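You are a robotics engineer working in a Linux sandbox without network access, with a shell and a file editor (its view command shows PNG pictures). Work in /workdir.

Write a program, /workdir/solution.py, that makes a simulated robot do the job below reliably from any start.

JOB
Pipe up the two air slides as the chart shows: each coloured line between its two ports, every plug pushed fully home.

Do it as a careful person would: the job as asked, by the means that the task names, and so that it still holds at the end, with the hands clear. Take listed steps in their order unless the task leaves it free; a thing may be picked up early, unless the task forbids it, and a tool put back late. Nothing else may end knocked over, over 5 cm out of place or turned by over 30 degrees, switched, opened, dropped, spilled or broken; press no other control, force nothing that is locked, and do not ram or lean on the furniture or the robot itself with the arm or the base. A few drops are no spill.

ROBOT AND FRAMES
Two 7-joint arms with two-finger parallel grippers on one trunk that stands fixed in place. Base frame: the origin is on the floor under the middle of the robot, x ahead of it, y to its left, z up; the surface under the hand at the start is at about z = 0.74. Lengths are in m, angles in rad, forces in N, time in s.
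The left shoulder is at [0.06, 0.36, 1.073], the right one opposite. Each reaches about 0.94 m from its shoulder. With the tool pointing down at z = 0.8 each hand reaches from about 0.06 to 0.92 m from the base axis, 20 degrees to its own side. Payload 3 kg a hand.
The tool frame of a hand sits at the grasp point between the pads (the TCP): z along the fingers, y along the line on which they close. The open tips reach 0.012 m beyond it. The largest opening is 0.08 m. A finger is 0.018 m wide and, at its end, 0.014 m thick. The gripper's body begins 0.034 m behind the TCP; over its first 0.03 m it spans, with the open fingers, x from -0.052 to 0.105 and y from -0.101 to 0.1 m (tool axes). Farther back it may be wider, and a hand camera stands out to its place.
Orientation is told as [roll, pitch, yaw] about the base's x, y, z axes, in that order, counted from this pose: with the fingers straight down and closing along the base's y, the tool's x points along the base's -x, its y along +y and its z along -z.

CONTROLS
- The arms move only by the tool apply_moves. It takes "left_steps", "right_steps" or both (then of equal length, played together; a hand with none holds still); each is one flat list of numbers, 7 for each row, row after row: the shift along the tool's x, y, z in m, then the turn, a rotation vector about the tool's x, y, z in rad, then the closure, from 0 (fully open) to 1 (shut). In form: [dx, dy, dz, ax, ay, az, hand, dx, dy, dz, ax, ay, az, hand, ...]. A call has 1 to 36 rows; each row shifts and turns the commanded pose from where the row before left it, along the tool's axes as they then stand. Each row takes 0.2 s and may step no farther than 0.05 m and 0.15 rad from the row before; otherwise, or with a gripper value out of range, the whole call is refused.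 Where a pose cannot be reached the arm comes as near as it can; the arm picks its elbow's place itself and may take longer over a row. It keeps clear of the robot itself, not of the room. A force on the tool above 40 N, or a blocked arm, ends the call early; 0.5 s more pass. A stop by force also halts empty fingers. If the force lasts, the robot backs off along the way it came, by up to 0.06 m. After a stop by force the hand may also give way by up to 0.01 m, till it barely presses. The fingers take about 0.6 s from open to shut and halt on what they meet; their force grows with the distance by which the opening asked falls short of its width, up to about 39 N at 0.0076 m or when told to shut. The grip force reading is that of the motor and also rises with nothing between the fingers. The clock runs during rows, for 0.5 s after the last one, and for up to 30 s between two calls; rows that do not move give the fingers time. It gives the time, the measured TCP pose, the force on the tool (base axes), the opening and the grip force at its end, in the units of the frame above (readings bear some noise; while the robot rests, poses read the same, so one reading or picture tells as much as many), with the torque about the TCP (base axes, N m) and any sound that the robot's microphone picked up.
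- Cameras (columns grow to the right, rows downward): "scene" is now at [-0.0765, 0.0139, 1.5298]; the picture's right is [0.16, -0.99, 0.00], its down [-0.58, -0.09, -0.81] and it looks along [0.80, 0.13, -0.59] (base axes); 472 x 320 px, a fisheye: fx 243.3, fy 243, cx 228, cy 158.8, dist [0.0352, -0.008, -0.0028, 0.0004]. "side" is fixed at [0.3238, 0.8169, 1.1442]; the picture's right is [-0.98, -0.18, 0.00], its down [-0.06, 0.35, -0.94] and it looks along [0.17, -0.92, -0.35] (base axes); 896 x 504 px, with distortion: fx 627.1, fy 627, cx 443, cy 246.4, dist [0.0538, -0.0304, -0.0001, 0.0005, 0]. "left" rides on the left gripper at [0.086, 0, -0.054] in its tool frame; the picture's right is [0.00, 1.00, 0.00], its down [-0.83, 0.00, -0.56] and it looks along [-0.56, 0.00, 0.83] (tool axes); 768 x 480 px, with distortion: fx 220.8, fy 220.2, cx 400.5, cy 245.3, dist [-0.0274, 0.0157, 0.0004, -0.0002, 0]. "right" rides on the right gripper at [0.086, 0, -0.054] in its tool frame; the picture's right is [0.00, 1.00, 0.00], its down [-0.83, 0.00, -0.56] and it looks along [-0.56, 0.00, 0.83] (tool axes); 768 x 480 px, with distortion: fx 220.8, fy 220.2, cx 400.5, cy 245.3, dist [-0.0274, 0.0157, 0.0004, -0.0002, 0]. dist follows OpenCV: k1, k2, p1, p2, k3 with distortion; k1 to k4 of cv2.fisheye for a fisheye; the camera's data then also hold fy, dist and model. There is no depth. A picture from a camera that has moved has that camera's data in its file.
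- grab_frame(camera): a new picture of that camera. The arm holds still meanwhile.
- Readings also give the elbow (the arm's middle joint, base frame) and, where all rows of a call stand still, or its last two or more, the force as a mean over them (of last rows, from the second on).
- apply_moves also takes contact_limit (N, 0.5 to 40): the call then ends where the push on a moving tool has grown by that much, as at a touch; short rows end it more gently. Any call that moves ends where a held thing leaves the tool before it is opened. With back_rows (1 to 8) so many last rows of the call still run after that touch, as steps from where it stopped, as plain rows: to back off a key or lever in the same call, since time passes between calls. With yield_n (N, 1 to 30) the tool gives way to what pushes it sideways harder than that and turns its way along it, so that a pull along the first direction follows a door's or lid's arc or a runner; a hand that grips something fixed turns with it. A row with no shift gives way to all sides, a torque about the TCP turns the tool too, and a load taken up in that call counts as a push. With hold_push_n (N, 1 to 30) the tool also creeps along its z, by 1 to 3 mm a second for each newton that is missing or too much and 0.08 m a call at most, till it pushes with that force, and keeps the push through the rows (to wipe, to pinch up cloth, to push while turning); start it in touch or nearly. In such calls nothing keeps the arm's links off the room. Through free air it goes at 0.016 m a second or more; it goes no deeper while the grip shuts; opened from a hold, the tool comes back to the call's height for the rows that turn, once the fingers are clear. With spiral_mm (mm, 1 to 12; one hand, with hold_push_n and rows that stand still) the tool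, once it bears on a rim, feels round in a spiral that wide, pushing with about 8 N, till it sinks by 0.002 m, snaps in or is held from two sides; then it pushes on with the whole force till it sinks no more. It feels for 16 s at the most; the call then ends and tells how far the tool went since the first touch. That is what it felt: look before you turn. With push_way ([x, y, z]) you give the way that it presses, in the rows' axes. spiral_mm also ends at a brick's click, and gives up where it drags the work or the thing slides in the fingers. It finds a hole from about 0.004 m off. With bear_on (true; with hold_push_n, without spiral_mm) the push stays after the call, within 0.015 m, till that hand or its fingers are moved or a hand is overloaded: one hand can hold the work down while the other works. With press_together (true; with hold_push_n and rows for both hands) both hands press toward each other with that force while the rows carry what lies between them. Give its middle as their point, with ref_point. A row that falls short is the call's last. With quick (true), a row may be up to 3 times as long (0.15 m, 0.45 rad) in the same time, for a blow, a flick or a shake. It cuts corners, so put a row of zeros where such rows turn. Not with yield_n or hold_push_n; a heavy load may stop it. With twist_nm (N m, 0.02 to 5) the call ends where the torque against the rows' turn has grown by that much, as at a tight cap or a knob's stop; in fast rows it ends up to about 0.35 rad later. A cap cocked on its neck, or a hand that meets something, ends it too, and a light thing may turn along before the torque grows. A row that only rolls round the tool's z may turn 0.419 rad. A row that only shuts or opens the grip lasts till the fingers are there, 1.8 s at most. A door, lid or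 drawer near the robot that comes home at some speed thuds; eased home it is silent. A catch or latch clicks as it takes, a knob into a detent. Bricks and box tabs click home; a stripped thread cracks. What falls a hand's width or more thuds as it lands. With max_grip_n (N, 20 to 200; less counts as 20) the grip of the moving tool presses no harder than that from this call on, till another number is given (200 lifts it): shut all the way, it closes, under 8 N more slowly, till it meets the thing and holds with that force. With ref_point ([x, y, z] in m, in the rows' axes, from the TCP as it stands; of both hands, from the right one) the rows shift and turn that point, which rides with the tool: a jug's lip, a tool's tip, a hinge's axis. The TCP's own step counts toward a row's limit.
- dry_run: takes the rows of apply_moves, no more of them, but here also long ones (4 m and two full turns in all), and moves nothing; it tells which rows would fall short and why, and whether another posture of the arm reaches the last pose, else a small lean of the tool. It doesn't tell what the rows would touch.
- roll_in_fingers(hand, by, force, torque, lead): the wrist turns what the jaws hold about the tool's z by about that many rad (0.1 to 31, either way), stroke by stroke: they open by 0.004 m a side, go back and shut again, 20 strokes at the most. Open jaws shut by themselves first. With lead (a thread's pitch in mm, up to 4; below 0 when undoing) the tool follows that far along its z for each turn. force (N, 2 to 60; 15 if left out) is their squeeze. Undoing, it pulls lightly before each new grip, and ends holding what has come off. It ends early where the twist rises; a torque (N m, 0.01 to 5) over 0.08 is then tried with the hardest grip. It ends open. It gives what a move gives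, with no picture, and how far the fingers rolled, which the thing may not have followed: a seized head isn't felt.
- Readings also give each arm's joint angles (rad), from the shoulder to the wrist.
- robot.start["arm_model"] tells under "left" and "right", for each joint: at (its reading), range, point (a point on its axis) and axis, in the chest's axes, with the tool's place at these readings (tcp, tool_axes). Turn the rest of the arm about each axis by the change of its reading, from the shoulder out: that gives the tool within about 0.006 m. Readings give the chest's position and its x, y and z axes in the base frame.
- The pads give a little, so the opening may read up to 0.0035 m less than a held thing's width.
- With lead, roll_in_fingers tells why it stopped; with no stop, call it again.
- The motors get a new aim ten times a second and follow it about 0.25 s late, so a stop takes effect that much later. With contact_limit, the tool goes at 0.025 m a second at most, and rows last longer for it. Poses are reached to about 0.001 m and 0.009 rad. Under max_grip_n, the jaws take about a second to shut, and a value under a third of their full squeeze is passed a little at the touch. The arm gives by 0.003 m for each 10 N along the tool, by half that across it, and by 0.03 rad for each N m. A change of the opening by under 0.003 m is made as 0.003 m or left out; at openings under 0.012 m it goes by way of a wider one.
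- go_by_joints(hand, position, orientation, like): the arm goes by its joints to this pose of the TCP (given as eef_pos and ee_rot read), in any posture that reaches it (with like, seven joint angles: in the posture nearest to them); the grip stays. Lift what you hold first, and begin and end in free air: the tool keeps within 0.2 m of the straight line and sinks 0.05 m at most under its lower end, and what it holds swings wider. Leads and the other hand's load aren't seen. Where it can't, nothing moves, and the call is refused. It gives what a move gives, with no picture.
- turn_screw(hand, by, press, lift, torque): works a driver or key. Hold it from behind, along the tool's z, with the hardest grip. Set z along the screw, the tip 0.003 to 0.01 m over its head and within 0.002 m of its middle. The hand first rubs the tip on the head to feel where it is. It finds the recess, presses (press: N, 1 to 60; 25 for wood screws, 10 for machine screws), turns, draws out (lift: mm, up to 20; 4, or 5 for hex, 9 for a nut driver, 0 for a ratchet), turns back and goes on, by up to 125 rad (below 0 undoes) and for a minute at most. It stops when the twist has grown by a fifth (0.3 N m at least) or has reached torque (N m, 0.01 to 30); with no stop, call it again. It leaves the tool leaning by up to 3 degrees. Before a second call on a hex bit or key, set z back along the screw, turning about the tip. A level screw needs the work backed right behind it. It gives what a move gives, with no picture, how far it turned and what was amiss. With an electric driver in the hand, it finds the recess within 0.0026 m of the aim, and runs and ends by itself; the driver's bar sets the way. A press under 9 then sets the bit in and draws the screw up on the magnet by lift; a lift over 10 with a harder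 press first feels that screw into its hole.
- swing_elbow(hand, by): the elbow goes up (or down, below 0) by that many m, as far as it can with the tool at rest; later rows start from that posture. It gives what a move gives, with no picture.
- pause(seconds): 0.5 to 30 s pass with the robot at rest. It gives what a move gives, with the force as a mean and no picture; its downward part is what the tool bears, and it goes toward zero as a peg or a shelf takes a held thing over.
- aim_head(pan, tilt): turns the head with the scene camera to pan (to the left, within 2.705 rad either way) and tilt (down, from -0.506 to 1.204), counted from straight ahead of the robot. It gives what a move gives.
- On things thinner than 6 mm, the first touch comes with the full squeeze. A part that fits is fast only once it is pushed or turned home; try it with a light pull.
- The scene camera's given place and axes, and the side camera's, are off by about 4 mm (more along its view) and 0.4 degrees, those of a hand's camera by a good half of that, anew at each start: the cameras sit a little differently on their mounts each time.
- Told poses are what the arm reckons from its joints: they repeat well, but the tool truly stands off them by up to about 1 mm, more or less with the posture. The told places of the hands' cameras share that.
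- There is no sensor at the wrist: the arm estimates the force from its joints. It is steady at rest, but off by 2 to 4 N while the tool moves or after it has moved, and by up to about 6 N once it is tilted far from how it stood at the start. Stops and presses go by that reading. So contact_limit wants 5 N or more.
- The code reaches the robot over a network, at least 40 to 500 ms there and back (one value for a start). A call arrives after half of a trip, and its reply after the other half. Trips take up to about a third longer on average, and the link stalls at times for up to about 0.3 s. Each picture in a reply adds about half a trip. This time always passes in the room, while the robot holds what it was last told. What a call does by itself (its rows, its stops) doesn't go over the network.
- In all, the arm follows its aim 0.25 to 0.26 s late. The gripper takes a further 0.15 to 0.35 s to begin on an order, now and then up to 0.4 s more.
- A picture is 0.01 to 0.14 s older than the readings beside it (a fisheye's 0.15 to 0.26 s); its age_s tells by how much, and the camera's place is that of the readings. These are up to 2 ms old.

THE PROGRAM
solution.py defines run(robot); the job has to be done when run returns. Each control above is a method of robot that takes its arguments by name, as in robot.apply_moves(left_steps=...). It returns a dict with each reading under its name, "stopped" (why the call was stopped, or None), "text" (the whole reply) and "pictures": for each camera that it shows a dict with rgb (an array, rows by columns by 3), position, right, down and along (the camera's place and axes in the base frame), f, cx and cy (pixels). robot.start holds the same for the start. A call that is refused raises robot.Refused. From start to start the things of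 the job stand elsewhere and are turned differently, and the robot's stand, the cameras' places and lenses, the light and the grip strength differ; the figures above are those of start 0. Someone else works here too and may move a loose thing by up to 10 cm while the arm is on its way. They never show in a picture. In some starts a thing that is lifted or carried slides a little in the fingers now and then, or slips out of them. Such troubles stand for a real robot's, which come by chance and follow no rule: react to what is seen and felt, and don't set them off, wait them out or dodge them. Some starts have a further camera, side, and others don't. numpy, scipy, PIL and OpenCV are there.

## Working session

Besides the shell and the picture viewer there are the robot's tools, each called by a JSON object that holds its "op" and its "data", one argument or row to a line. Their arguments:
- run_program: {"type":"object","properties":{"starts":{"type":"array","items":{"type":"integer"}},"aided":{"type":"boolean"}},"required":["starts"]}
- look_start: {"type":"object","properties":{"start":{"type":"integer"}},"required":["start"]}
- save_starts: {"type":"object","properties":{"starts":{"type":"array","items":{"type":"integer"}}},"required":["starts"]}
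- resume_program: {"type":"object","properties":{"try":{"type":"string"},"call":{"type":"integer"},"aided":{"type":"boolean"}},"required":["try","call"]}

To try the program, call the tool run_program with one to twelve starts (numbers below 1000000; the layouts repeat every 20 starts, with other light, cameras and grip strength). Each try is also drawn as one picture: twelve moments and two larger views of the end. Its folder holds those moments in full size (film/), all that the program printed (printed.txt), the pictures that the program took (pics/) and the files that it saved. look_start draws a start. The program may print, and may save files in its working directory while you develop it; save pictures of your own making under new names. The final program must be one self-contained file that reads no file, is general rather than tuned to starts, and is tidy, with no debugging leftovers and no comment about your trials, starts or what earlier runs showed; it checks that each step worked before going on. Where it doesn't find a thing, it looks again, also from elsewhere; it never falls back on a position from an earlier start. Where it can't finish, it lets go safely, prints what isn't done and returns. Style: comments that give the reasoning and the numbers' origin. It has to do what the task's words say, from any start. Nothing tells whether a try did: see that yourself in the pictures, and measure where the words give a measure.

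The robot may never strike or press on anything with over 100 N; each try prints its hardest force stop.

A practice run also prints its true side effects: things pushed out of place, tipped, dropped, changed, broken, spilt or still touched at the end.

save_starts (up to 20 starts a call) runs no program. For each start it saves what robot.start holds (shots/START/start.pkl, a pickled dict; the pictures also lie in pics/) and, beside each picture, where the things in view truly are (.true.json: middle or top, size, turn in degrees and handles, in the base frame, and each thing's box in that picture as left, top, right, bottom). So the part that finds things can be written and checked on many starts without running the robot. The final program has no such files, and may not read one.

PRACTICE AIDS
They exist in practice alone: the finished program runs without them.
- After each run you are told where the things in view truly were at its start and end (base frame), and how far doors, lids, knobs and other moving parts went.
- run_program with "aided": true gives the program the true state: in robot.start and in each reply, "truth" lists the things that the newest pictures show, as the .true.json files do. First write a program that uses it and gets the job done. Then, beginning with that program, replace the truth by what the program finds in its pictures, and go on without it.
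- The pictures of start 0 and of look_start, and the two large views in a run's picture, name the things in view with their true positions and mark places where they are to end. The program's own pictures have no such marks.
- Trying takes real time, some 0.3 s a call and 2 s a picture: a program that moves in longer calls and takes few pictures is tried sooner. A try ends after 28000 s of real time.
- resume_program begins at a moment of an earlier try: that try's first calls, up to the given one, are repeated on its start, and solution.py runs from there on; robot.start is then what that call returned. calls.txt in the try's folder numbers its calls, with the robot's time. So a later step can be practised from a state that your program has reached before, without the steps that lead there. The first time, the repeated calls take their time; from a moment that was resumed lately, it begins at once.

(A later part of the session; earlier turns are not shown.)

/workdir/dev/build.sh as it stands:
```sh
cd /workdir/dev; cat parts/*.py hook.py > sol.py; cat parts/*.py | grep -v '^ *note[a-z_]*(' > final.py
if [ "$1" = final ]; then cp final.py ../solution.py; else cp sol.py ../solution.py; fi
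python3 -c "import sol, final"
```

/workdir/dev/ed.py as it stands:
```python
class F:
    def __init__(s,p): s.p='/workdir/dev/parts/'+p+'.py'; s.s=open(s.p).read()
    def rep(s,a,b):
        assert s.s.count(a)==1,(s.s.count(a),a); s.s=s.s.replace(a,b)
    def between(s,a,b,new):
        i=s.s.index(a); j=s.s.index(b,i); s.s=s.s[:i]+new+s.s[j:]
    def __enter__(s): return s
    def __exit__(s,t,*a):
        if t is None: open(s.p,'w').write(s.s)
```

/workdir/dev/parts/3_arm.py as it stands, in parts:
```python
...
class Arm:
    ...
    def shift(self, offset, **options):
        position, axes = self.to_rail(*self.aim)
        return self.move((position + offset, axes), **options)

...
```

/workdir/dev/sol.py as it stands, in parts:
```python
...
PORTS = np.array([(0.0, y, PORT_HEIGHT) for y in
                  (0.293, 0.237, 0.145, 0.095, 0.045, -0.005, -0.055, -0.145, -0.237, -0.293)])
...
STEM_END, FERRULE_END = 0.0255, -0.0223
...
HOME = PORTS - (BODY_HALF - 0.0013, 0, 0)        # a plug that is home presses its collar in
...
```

```bash
cd /workdir/dev; cat parts/9*.py hook.py
```

```text
# ======================================================================================
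# The job
# ======================================================================================
class Job:
    def __init__(self, robot):
        self.arms = [Arm(robot, name) for name in SIDES]
        self.arm = None                                   # the one at work; the other is parked
        self.chart = None
        self.loose = {colour: [] for colour in COLOURS}   # plugs as last seen
        self.home = {}                                    # port: its plug
        self.felt = set()                                 # ports whose plugs were just felt to be fast
        self.order = []                                   # of the ports that are still to serve
        self.tried = Counter()                            # by (port, what was tried)
        self.put_off = Counter()                          # port: what it costs to go first
        self.random = np.random.default_rng(0)

    # --- Getting to know the bench -----------------------------------------------------
    def find_ports(self):
        for x, y, z in ((0.48, 0.19, 0.26), (0.38, 0.17, 0.24), (0.56, 0.17, 0.26), (0.42, 0.3, 0.3)):
            rail = find_rail([arm.look_from((x, y * arm.side, z), tool_axes(0.15)) for arm in self.arms])
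            if rail:
                for arm in self.arms:
                    arm.rail = np.r_[rail[0], BENCH_Z, rail[1]]
                return
        raise Stuck("the row of ports was not found")

    def use(self, arm):
        if arm is not self.arm:
            self.arms[1 - self.arms.index(arm)].park()
            self.arm = arm
        if arm.twisted:
            arm.park()

    def calibrate(self, arm):
        self.use(arm)
        for step in (0.0, 0.025):
            above = [arm.look_down(-0.13, arm.side * (y + step)) for y in (0.32, 0.22, 0.12, 0.02)]
            close = [arm.look_from((x, arm.side * (y + step), z), tool_axes(lean)) for x, y, z, lean in (
                (-0.11, 0.0, 0.09, 0.2), (-0.045, 0.04, 0.06, LEAN), (-0.045, 0.16, 0.06, LEAN),
                (-0.045, 0.265, 0.06, LEAN))]
            pads = find_pads(above)
            adjust(arm, close, 0.015, pads)
            agree = adjust(arm, above + close, 0.006, pads)
            note('cal', arm.name, len(pads), agree, arm.rail, arm.mount)
            if agree >= 8:
                self.take_in(Scene(above))
                return
        raise Stuck("the ports could not be measured")

    def study_chart(self):
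        for position, lean in (((0.0, 0.0, 0.30), 0.5), ((0.03, 0.0, 0.27), 0.5), ((-0.03, 0.03, 0.27), 0.6),
                               ((0.03, -0.03, 0.32), 0.35), ((-0.06, 0.0, 0.24), 0.6)):
            self.arm.shift((0, 0, max(0, 0.22 - self.arm.pose()[0][2])))
            self.chart = read_chart(self.arm.look_from(position, tool_axes(lean)))
            note('chart', self.chart)
            if self.chart:
                return
        raise Stuck("the chart could not be read")

    def wanted(self, colour):
        return 2 - sum(plug.colour == colour for plug in self.home.values())

    def take_in(self, scene, lenient=False):
        """Bring what is known of the lines up to date where a scene shows them.

        A doubtful plug counts where one was expected; with lenient also for want of a better.
        """
        seated = [plug.along(back) for plug in self.home.values() for back in (0.0, -BODY_HALF)]
        for colour in filter(self.wanted, COLOURS):
            unseen = list(self.loose[colour])
            seen = [new for new in scene.loose_plugs(colour, self.wanted(colour), seated)
                    if lenient or not new.doubt or any(apart(old, new) < 0.03 for old in unseen)]
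            for new in seen:
                old = min(unseen, key=lambda plug: apart(plug, new), default=None)
                if old and apart(old, new) < 0.03:
                    unseen.remove(old)
            unseen.sort(key=lambda plug: (scene.covers(plug.position),
                                          -min((apart(plug, new) for new in seen), default=0)))
            self.loose[colour] = sorted(seen + unseen, key=lambda plug: plug.doubt)[:self.wanted(colour)]
        for plug in self.home.values():
            if scene.covers(plug.position):
                plug.tube = scene.follow_tube(plug)
        note_scene(self, scene)

    def search(self):
        """Look over the whole bench, if need be from several places, for the missing plugs."""
        for x in (-0.13, -0.22, -0.07):
            for arm in sorted(self.arms, key=lambda arm: arm is not self.arm):
                note('search', x, {c: len(v) for c, v in self.loose.items()})
                self.use(arm)
                views = [arm.look_down(x, arm.side * y) for y in (-0.02, 0.1, 0.22, 0.34, 0.44)]
                self.take_in(Scene(views), lenient=True)
                if sum(not plug.doubt for plug in self.ends().values()) == len(PORTS):
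                    return
            if len(self.ends()) == len(PORTS):
                return

    def ends(self):
        """Each port's plug, for the lines of which both are known; loose ones do not cross."""
        ends = {}
        for colour in COLOURS:
            if len(self.loose[colour]) == self.wanted(colour):
                x, y, _ = sum((plug.axes[:, 0] for plug in self.loose[colour]), np.array([0.7, 0, 0]))
                loose = sorted(self.loose[colour], key=lambda plug: plug.position @ (-y, x, 0))
                for port in range(len(PORTS)):
                    if self.chart[port] == colour:
                        ends[port] = self.home.get(port) or loose.pop()
        return ends

    def arm_for(self, plug, port):
        """The arm that has less far to reach; if both do reach, they take turns at failing to."""
        def stretch(arm):
            to_plug = arm.stretch(grip_point(plug), tool_axes(LEAN, plug.yaw))
            return max(to_plug, arm.stretch(HOME[port], tool_axes(LEAN))) + (to_plug > WRIST_REACH)
        near, far = sorted(self.arms, key=stretch)
        return far if self.tried[port, "reach"] % 2 and stretch(far) < 1 else near

    def inspect(self, plug):
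        x, y = min(plug.position[0], -0.06), plug.position[1]
        scene = Scene([self.arm.look_down(x + dx, y + dy) for dx, dy in ((0, 0.07), (-0.07, 0), (0, -0.07), (0, 0))])
        self.take_in(scene)
        if plug in self.loose[plug.colour]:               # not seen again where it was
            self.loose[plug.colour].remove(plug)
        return scene

    def check_ports(self):
        """Look at every plug that was pushed home; those in doubt count as loose in their ports."""
        for arm in sorted(self.arms, key=lambda arm: arm is not self.arm):
            arm.heard_pop = False
            ports = [port for port in self.home if PORTS[port, 1] * arm.side > 0]
            if ports:
                self.use(arm)
                views = [arm.look_down(-0.06, arm.side * y) for y in (-0.02, 0.09, 0.2, 0.31)]
            for port in ports:
                near = sorted(views, key=lambda view: abs(view.position[1] - PORTS[port, 1]))[:2]
                plug = fit_plug(near, self.home[port], np.array([0.003, 0.001, 0.001, 0.15, 0.02, 0.02]))
                note_fit('check%d' % port, near[0], plug, self.home[port])
                # From above a plug seems 1 mm deeper than it is; unsnapped it stands out by 4 mm.
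                proud, seen = plug.position[0] < HOME[port, 0] - 0.001, plug.quality > 0.55
                if (proud or not seen) and port not in self.felt:
                    note('FAIL check', port)
                    expected = self.home.pop(port)
                    self.loose[plug.colour].append(plug if seen else expected)

    # --- One plug ----------------------------------------------------------------------
    def choose_grip(self, scene, plug, port):
        """The least risky grip within reach, and whether it is on the body."""
        # Stems and ferrules have no line's colour, so they are put in from the plugs' poses.
        others = np.vstack([scene.others(plug), *(other.along(np.linspace(FERRULE_END, STEM_END, 50))
                                                  for other in self.ends().values() if other.quality and other is not plug)])
        others = others[np.linalg.norm(others - plug.position, axis=1) < 0.22]
        heights = scene.at(scene.height[plug.colour], plug.tube)
        # By its tube a plug is only drawn out, to be taken later.  What has failed counts against
        # its kind, and some chance keeps the very same grip from being tried again.
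        kinds = (("body", 0.0, body_grips(plug, others)), ("body", 0.0, sliding_grips(plug, others)),
                 ("tube", 1.0, tube_grips(plug, heights, others)))
        options = [(grip.risk + extra + 0.4 * (not grip.clean)
                    + self.tried[port, kind] * self.random.uniform(0.3, 0.6), kind, grip)
                   for kind, extra, grips in kinds for grip in grips]
        options.sort(key=lambda option: option[0])
        out_of_reach = []
        for risk, kind, grip in options:
            if any(np.abs(grip.axes - axes).max() < 0.08 for axes in out_of_reach) or not all(
                    hand_has_room(grip.position + part * (grip.aside * grip.axes[:, 1] + grip.ahead * plug.heading),
                                  grip.axes, grip.gaps, self.home) for part in (0.0, 0.5, 1.0)):
                continue
            if self.arm.reaches((grip.position, grip.axes)):
                note('PORT', port, self.arm.name, plug.colour, plug.position, round(plug.yaw, 2), 'q', round(plug.quality, 2), kind, round(risk, 2), np.array(grip.gaps), grip.aside, 'ahead', grip.ahead, 'clean' if grip.clean else 'DIRTY', 'yaw', round(np.arctan2(-grip.axes[0, 1], grip.axes[1, 1]), 2), len(out_of_reach))
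                return kind, grip._replace(risk=risk)
            out_of_reach.append(grip.axes)
        self.tried[port, "reach"] += 1
        raise Failure("no grip is within reach")

    def take(self, plug, kind, grip):
        """Bring the fingers down and shut them."""
        arm, axes = self.arm, grip.axes
        goal = grip.position + axes[:, 1] * (grip.gaps[0] - grip.gaps[1]) / 2 + grip.ahead * plug.heading
        hover = goal - 0.021 * axes[:, 2]                 # the finger tips just clear a plug
        entry = hover + grip.aside * axes[:, 1]
        if not (arm.move((entry - 0.075 * axes[:, 2], axes), opening=sum(grip.gaps))
                and arm.move((entry - 0.02 * axes[:, 2], axes), step=0.02)
                and arm.move((entry, axes), (hover, axes), step=0.005, contact_limit=10)):
            raise Failure("something is in the way over the plug")
        if kind == "body" and plug.quality:
            view = arm.look()
            there = fit_plug([view], plug, np.array([0.001, 0.0015, 0.001, 0.05, 0.03, 0.05]))
            note_fit('hover', view, there, plug)
            if there.quality < 0.35 or abs(plug.beside(there.position[:2])[1]) > 0.004:
                raise Failure("the plug has been moved")
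        # The bench is hard, so the last millimetres go in short rows.
        if not (arm.move((goal - 0.005 * axes[:, 2], axes), step=0.004, contact_limit=7)
                and arm.move((goal, axes), step=0.001, contact_limit=7)):
            note('touch', arm.pose()[0] - goal)
            arm.shift(-0.0015 * axes[:, 2])
        if arm.pose()[0][2] > goal[2] + 0.006:
            raise Failure("the fingers met something on their way down")
        if grip.ahead:
            goal = goal - grip.ahead * plug.heading
            if not arm.shift(-grip.ahead * plug.heading, step=0.004, contact_limit=7):
                note('slide stopped', arm.pose()[0] - goal, arm.force)
                arm.shift((0, 0, 0.002))                  # to ride over a tube that has wedged
                arm.move((goal + (0, 0, 0.002), axes), step=0.004, contact_limit=7)
        if abs(grip.gaps[0] - grip.gaps[1]) > 0.002:
            arm.shift(grip.position - goal, contact_limit=10)
        if not arm.stay(2, opening=0.0):                  # the tips caught on the bench
            arm.shift(-0.001 * axes[:, 2])
            arm.stay(4)
        note('grip', arm.opening, arm.reply[arm.name + '_grip_force'], arm.pose()[0] - grip.position, arm.force)
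        if arm.opening < 0.001 and kind == "body":
            raise Failure("the fingers shut on nothing")

    def holds_plug(self):
        # The body is 16 mm across the flats and 18.5 across the corners; the pads give by 1 mm.
        return 0.013 < self.arm.opening < 0.0188

    def in_tool(self, plug):
        position, axes = self.arm.pose()
        return Plug(plug.colour, (plug.position - position) @ axes, axes.T @ plug.axes, plug.quality)

    def in_rail(self, held):
        position, axes = self.arm.pose()
        return Plug(held.colour, position + axes @ held.position, axes @ held.axes)

    def push(self):
        """Push the held plug home and try it with a light pull: whether it snapped, and held."""
        arm = self.arm
        # The plugs snap in at about 15 N; 26 N covers the stiffest push fit.
        arm.stay(5, hold_push_n=26, spiral_mm=3, push_way=arm.pose()[1][0].tolist())
        note('push', arm.heard('snap'), arm.pose()[0], arm.force, arm.opening, arm.reply['time'])
        arm.aim = arm.told_pose()
        snapped, depth = arm.heard("snap"), arm.pose()[0][0]
        arm.shift((-0.002, 0, 0))                         # the arm's give makes this about 5 N
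        fast = not arm.heard("pop") and arm.pose()[0][0] > depth - 0.0015
        note('tug', fast, arm.pose()[0][0] - depth, arm.force)
        arm.shift((0.002, 0, 0))
        return snapped, fast

    def insert(self, reckoned, port):
        """Carry the held plug to its port and push it home; False if it will not go in."""
        arm, held = self.arm, reckoned

        def short_of_home(gap, lift=0.0):
            # The hand levels a plug that has tipped in the fingers, as far as it has room to.
            lean = np.clip(LEAN - np.arcsin((tool_axes(LEAN) @ held.axes)[2, 0]), LEAN - 0.02, LEAN + 0.2)
            axes = tool_axes(lean)
            return HOME[port] + (STEM_END - gap, 0, lift) - axes @ held.along(STEM_END), axes

        # 24 mm over the ports the plug passes over the tubes of those that are home.  It keeps
        # its distance, so that it can be picked up again should it slip out on the way.
        stations = (0.06, 0.024), (0.03, 0.018), (0.022, 0.0)
        if not arm.move(short_of_home(*stations[0]), step=0.03, contact_limit=self.snag_limit(port)):
            return False
        # Unless the plug has slid, the pose that the bench gave it is more exact than the seen
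        # one.  Should it not go in, each of the two is tried whatever they differ by.
        for least_slide in (0.004, 0.0, np.inf):
            views = []
            for station in stations:
                if not (arm.settle(short_of_home(*station), step=0.02) and self.holds_plug()):
                    return False
                views.append(arm.look())
            seen = fit_held(views, self.in_rail(reckoned))
            note_fit('held', views[-1], seen, self.in_rail(reckoned))
            slide = (seen.along(STEM_END) - self.in_rail(reckoned).along(STEM_END)) * (0.4, 1, 1)
            held = self.in_tool(seen) if np.linalg.norm(slide) > least_slide else reckoned
            note('slid' if held is not reckoned else 'kept', slide)
            if abs((short_of_home(0)[1] @ held.axes)[2, 0]) > 0.09:       # it would jam in the bore
                return False
            if arm.move(short_of_home(0.018), contact_limit=10) and all(self.push()):
                return True
            arm.shift((-0.02, 0, 0), step=0.005)
        return False

    def press_home(self, plug, port):
        """Take a plug that stands out of its port where it is, and push it back."""
        self.loose[plug.colour].remove(plug)
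        self.use(self.arm_for(plug, port))
        self.arm.look_down(-0.1, PORTS[port, 1])
        self.take(plug, "body", Grip(0.0, grip_point(plug), tool_axes(LEAN), (0.014, 0.014)))
        if not (self.holds_plug() and self.push()[1]):
            raise Failure("the plug does not hold")
        self.felt.add(port)
        self.home[port] = Plug(plug.colour, HOME[port], np.eye(3))

    def lay_down(self, plug, port, grip, farthest, height=0.08):
        """Take what is held to a place, near where it was taken, where the plug lies free."""
        arm, plan = self.arm, Plan(self.ends(), self.home)
        spot = plan.free_spot(self.order, port, grip.position[:2], farthest)
        low = over_bench(grip.axes) + 0.003
        axes = next((axes for axes in (turn("z", spot.swing * part) @ grip.axes for part in (1.0, 0.5))
                     if hand_has_room(np.r_[spot.place, low], axes, grip.gaps, self.home)
                     and arm.reaches(((*spot.place, low), axes))), grip.axes)
        position, held_axes = arm.pose()
        arm.move(((*position[:2], height), held_axes), ((*spot.place, height), axes), step=0.02,
                 contact_limit=self.snag_limit(port))
        note('laid', arm.pose()[0], bool(arm.reply['stopped']), arm.force)
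        if arm.reply["stopped"]:
            arm.give_way()
        position, axes = arm.pose()
        arm.move(((*position[:2], low), axes), step=0.005, contact_limit=7)
        self.loose[plug.colour] = [spot.plug] + [spot.mate] * (plan.mates[port] not in self.home)

    def snag_limit(self, port):
        """A free line drags with under 3 N and the reading wanders by 6; more is dared each time."""
        return min(7 + 5 * (self.tried[port, "body"] + self.tried[port, "tube"]), 30)

    def lift(self, plug, port, grip):
        """Raise the plug over the other lines; False if it is caught."""
        arm, tip, limit = self.arm, plug.along(STEM_END), self.snag_limit(port)
        clear = HOME[0, 0] + FERRULE_END - 0.005
        # A stem that lies under a seated plug, or sticks in a port, is drawn out first.
        if tip[0] > clear and (tip[2] > PORT_HEIGHT - COLLAR_OUTER
                               or any(abs(PORTS[other, 1] - tip[1]) < 0.025 for other in self.home)):
            arm.shift((clear - tip[0], 0, 0.001), step=0.01, contact_limit=limit)
        return arm.shift(-0.065 * grip.axes[:, 2], step=0.015, contact_limit=limit)

    def serve(self, plug, port, kind, grip):
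        """Take a plug, and seat it if it is its turn and the hold is good; else lay it down better."""
        arm, mate = self.arm, Plan(self.ends(), self.home).mates[port]
        self.tried[port, kind] += 1
        self.felt.clear()
        self.take(plug, kind, grip)
        if not grip.clean:            # with another line in the fingers it goes low and not far
            self.lay_down(plug, port, grip, 0.05, grip.position[2] + 0.008)
            return
        if kind == "tube":            # the finger tips just pass over the loops of finished lines
            self.lay_down(plug, port, grip, 0.16, 0.065)
            self.tried[port, "body"] = 0
            return
        # The fingers have centred the plug and turned it their way.
        held = self.in_tool(Plug(plug.colour, plug.position, arm.pose()[1] @ tool_axes(LEAN).T))
        held.position[1] = 0.0
        free = self.lift(plug, port, grip)
        if free and (port != self.order[0] or arm.stretch(HOME[port], tool_axes(LEAN)) > WRIST_REACH):
            self.lay_down(plug, port, grip, 0.16)
            self.tried[port, "body"] = 0
        elif free and self.holds_plug() and self.insert(held, port):
            self.home[port], other = drape(Plug(plug.colour, HOME[port], np.eye(3)), self.ends()[mate],
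                                           mate in self.home)
            self.loose[plug.colour] = [other] * (mate not in self.home)
            if mate in self.home:
                self.home[mate] = other
        elif arm.opening > 0.002:
            note('FAIL relay', free, arm.opening, arm.force, arm.pose()[0], arm.reply['stopped'])
            self.tried[port, "reach"] += arm.flipped
            self.lay_down(plug, port, grip, 0.05, 0.08 if free else grip.position[2] + 0.008)
            raise Failure("the plug could not be brought home")
        else:
            raise Failure("the plug slipped out of the fingers")

    # --- All of them -------------------------------------------------------------------
    def step(self, plan):
        """Deal with the plug that is next; whether the hand may have caught a tube on the way."""
        for port in plan.waiting:
            if np.linalg.norm(plan.ends[port].position - HOME[port]) < STEM_END - BODY_HALF:
                self.press_home(plan.ends[port], port)
                return True
        self.order = plan.order(lambda port: (
            self.put_off[port] + 0.15 * sum(self.tried[port, kind] for kind in ("body", "tube", "reach"))
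            + 0.03 * (self.arm_for(plan.ends[port], port) is not self.arm)))
        port = next((port for port in plan.to_move_aside(self.order) if self.tried[port, "aside"] < 2),
                    self.order[0])
        self.use(self.arm_for(plan.ends[port], port))
        scene = self.inspect(plan.ends[port])
        plug = self.ends().get(port)
        if plug is None or not plug.quality or apart(plug, plan.ends[port]) > 0.05:
            note('moved', port)
            return False                                  # it lies elsewhere, so plan anew
        self.tried[port, "aside"] += port != self.order[0]
        kind, grip = self.choose_grip(scene, plug, port)
        if grip.risk > 0.6 and port not in self.put_off and len(self.order) > 1:
            self.put_off[port] = min(grip.risk, 1.0) / 2
            return False                                  # perhaps another had better go first
        self.put_off.clear()
        self.serve(plug, port, kind, grip)
        return port not in self.home or grip.risk > 0.15

    def pipe_up(self):
        searches = 0
        for _ in range(50):                               # a smooth job takes about 13 steps
            if any(arm.heard_pop for arm in self.arms) or len(self.home) == len(PORTS):
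                self.check_ports()
            if len(self.ends()) < len(PORTS) and searches < 8:
                searches += 1
                self.search()
            plan = Plan(self.ends(), self.home)
            if not plan.waiting:
                return
            try:
                tangled = self.step(plan)
            except (Failure, ValueError) as failure:      # the latter from a fit with nothing to go on
                note('FAIL', failure)
                print(f"Trying again: {failure}.")
                tangled = True
            if self.arm.closure:
                self.arm.let_go()
                if tangled:
                    self.arm.shake_off()


def run(robot):
    job = Job(robot)
    try:
        job.find_ports()
        for arm in job.arms:
            job.calibrate(arm)
        job.study_chart()
        job.pipe_up()
    except (Stuck, robot.Refused) as reason:
        print("Stopped:", reason)
    if job.arm:
        with contextlib.suppress(Stuck, robot.Refused):
            job.arm.let_go()
            job.arm.park()
    missing = [name for port, name in enumerate(PORT_NAMES) if port not in job.home]
    print("Not piped: " + ", ".join(missing) if missing else "All ten plugs are home.")


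# ---- development logging ----
import pickle as _pk, time as _tm
_run = run
class _Log:
    def __init__(s, r):
        s._r = r; s.start = r.start; s.Refused = r.Refused
        s.log = [('start', {}, s._strip(r.start))]
    def _strip(s, rep):
        d = dict(rep); d['pictures'] = {c: {k: v for k, v in p.items() if k != 'rgb'} for c, p in rep.get('pictures', {}).items()}
        return d
    def __getattr__(s, n):
        f = getattr(s._r, n)
        def g(**kw):
            rep = f(**kw); s.log.append((n, kw, s._strip(rep))); return rep
        return g
_L = None; _N = []; _E = []
def note(*a):
    _N.append(f'[{len(_L.log)-1 if _L else 0}] ' + ' '.join(str(x) for x in a).replace('np.float64', ''))
    if _L is None: print(_N[-1])
def _p(p): return dict(colour=p.colour, position=p.position.copy(), axes=p.axes.copy(), quality=p.quality, tube=p.tube.copy())
def _a(a): return dict(name=a.name, rail=a.rail.copy(), mount=a.mount.copy(), bias=a.bias.copy())
def note_scene(job, scene):
    if _L: _E.append(dict(kind='scene', call=len(_L.log) - 1, n=len(scene.views), arm=_a(scene.views[0].arm), loose=[_p(p) for v in job.loose.values() for p in v], home={k: _p(p) for k, p in job.home.items()}))
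def note_fit(kind, view, plug, guess):
    if _L is None: return
    _E.append(dict(kind=kind, call=len(_L.log) - 1, arm=_a(view.arm), plug=_p(plug), guess=_p(guess)))
    t = _L.log[-1][2].get('truth'); err = ''
    if t:
        t = t['things'] if isinstance(t, dict) else t
        c = view.arm.to_base(plug.along(0.002), np.eye(3))[0]; t = [x for x in t if x['name'] == plug.colour + ' plug']
        if t: err = 'true_err %s' % (min((c - x['centre'] for x in t), key=np.linalg.norm) * 1000).round(1)
    note(' ', kind, 'q %.2f' % plug.quality, 'd', ((plug.position - guess.position) @ guess.axes * 1000).round(1), Rotation.from_matrix(guess.axes.T @ plug.axes).as_euler('xyz').round(2), 'tip', ((plug.along(STEM_END) - guess.along(STEM_END)) * 1000).round(1), err)
def run(robot):
    global _L
    _L = _Log(robot); np.set_printoptions(suppress=True, precision=4, linewidth=200); _N.clear(); _E.clear()
    try: _run(_L)
    finally:
        _pk.dump(_L.log, open('log.pkl', 'wb')); _pk.dump(_E, open('events.pkl', 'wb')); open('notes.txt', 'w').write('\n'.join(_N) + '\n')
        print('cpu', round(_tm.process_time()), 'fails', sum('FAIL' in n for n in _N))
```

```bash
cd /workdir/dev; python3 - <<'E'
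from ed import F
with F('9_run') as f:
    f.rep("""        clear = HOME[0, 0] + FERRULE_END - 0.005
        # A stem that lies under a seated plug, or sticks in a port, is drawn out first.
        if tip[0] > clear and (""","""        clear = HOME[0, 0] + FERRULE_END - 0.005
        # A stem that lies under a tube or a seated plug, or sticks in a port, is drawn out first.
        if grip.ahead < 0:
            arm.shift(grip.ahead * plug.heading + (0, 0, 0.001), step=0.01, contact_limit=limit)
        elif tip[0] > clear and (""")
    f.rep("""                               or any(abs(PORTS[other, 1] - tip[1])""","""                                 or any(abs(PORTS[other, 1] - tip[1])""")
E
sh build.sh; timeout 500 python3 t16.py | tail -25
```

```text
0 2.2 1 2:0.3 7 [9:0.1>(-0.20,-0.01)] 4 [0:0.0>(-0.10,0.36)] 3 0:0.5 6 [5:0.1>(-0.16,-0.18)] 8 5 9 4s
1 3.8 7 [9:0.1>(-0.20,-0.01)] 6 4 [5:0.0>(-0.18,-0.18)] 8 5 9 3 0:0.4 1:0.3 2:1.8 4s
2 2.2 2 [5:0.1>(-0.12,-0.19)] 8 [9:0.0>(-0.19,-0.01)] 7 6 4 3 1 0:0.5 5:0.3 9 4s
3 4.2 4 7 8 [9:0.0>(-0.08,-0.07)] 5:0.5 9 6:1.3 [2:0.1>(-0.15,0.03)] 1:0.3 3 2:0.4 0:1.2 4s
4 2.6 [3:0.1>(-0.11,0.28)] 0 1 2 [9:0.2>(-0.21,-0.02)] 4 3:1.0 7 6 [5:0.1>(-0.11,-0.19)] 8 5:0.3 9 6s
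5 2.5 1 0 2 [9:0.0>(-0.19,-0.02)] 6 7 4 [5:0.0>(-0.17,-0.18)] 8 3:1.1 5 9 4s
6 4.9 [3:0.0>(-0.11,0.20)] 7 [5:0.0>(-0.20,-0.18)] 8 9:1.0 1 2:0.5 6:0.3 5 4:1.6 0 3:0.7 6s
7 2.3 6 7 [9:0.2>(-0.18,-0.00)] 4 [5:0.0>(-0.17,-0.18)] 8 5:0.3 9 3:0.7 1 2 0:0.3 3s
8 2.6 2 [9:0.2>(-0.20,-0.01)] 7 0 [5:0.2>(-0.15,-0.18)] 6 4 3 8 5:0.3 9 1:0.9 5s
9 2.9 6 7 [9:0.0>(-0.18,0.00)] 4 [5:0.2>(-0.12,-0.20)] 8 5:0.3 9:0.3 [3:0.1>(-0.20,0.09)] 1 2 3 0:0.4 5s
10 2.8 [9:0.4>(-0.19,-0.02)] 2 7 6 4 0 1 [5:0.0>(-0.15,-0.18)] 8 5:0.3 9 3:1.3 5s
11 3.7 7 [9:0.1>(-0.18,-0.01)] 6 4 [5:0.9>(-0.17,-0.18)] 8 5 9:0.3 [3:0.7>(-0.14,0.07)] 2 0 1 3:0.4 5s
12 2.1 7 6 [9:0.0>(-0.19,-0.00)] 4 [3:0.0>(-0.21,0.11)] 8 5:0.5 9 0 1 2 3:0.5 4s
13 2.3 [3:0.0>(-0.17,0.11)] [9:0.0>(-0.22,-0.03)] 0 1 2 4 7 6:0.3 [5:0.0>(-0.18,-0.18)] 8 5 9:0.3 3:0.5 7s
14 4.3 [3:0.0>(-0.09,0.19)] 0 [7:0.1>(-0.12,-0.11)] [9:0.6>(-0.20,-0.01)] 6:0.5 7 1 4 3:0.3 [5:0.1>(-0.14,-0.20)] 2:1.2 8 5:0.4 9 10s
15 1.7 [9:0.0>(-0.19,-0.01)] 4 6 7 [5:0.0>(-0.14,-0.19)] 8 5:0.3 9 2 3 1 0:0.4 4s
16 1.8 2 [9:0.1>(-0.21,-0.02)] 6 7 4 3 1 0:0.5 [5:0.0>(-0.13,-0.20)] 8 5:0.3 9 3s
17 2.4 2 8 [5:0.1>(-0.14,-0.20)] [9:0.2>(-0.20,-0.02)] 7 6:0.4 4 3 1 0:0.4 5:0.4 9 4s
18 1.9 [3:0.0>(-0.16,0.09)] 1 2 [9:0.0>(-0.19,-0.01)] 6 7 4 [5:0.0>(-0.12,-0.20)] 8 5:0.3 9 3 0:0.3 5s
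19 2.3 4 2 1 0 7 [9:0.0>(-0.19,-0.01)] [5:0.1>(-0.15,-0.18)] 6 8 5:0.3 9 3:1.1 3s
 total 55.4 hard 11 relays 48
```

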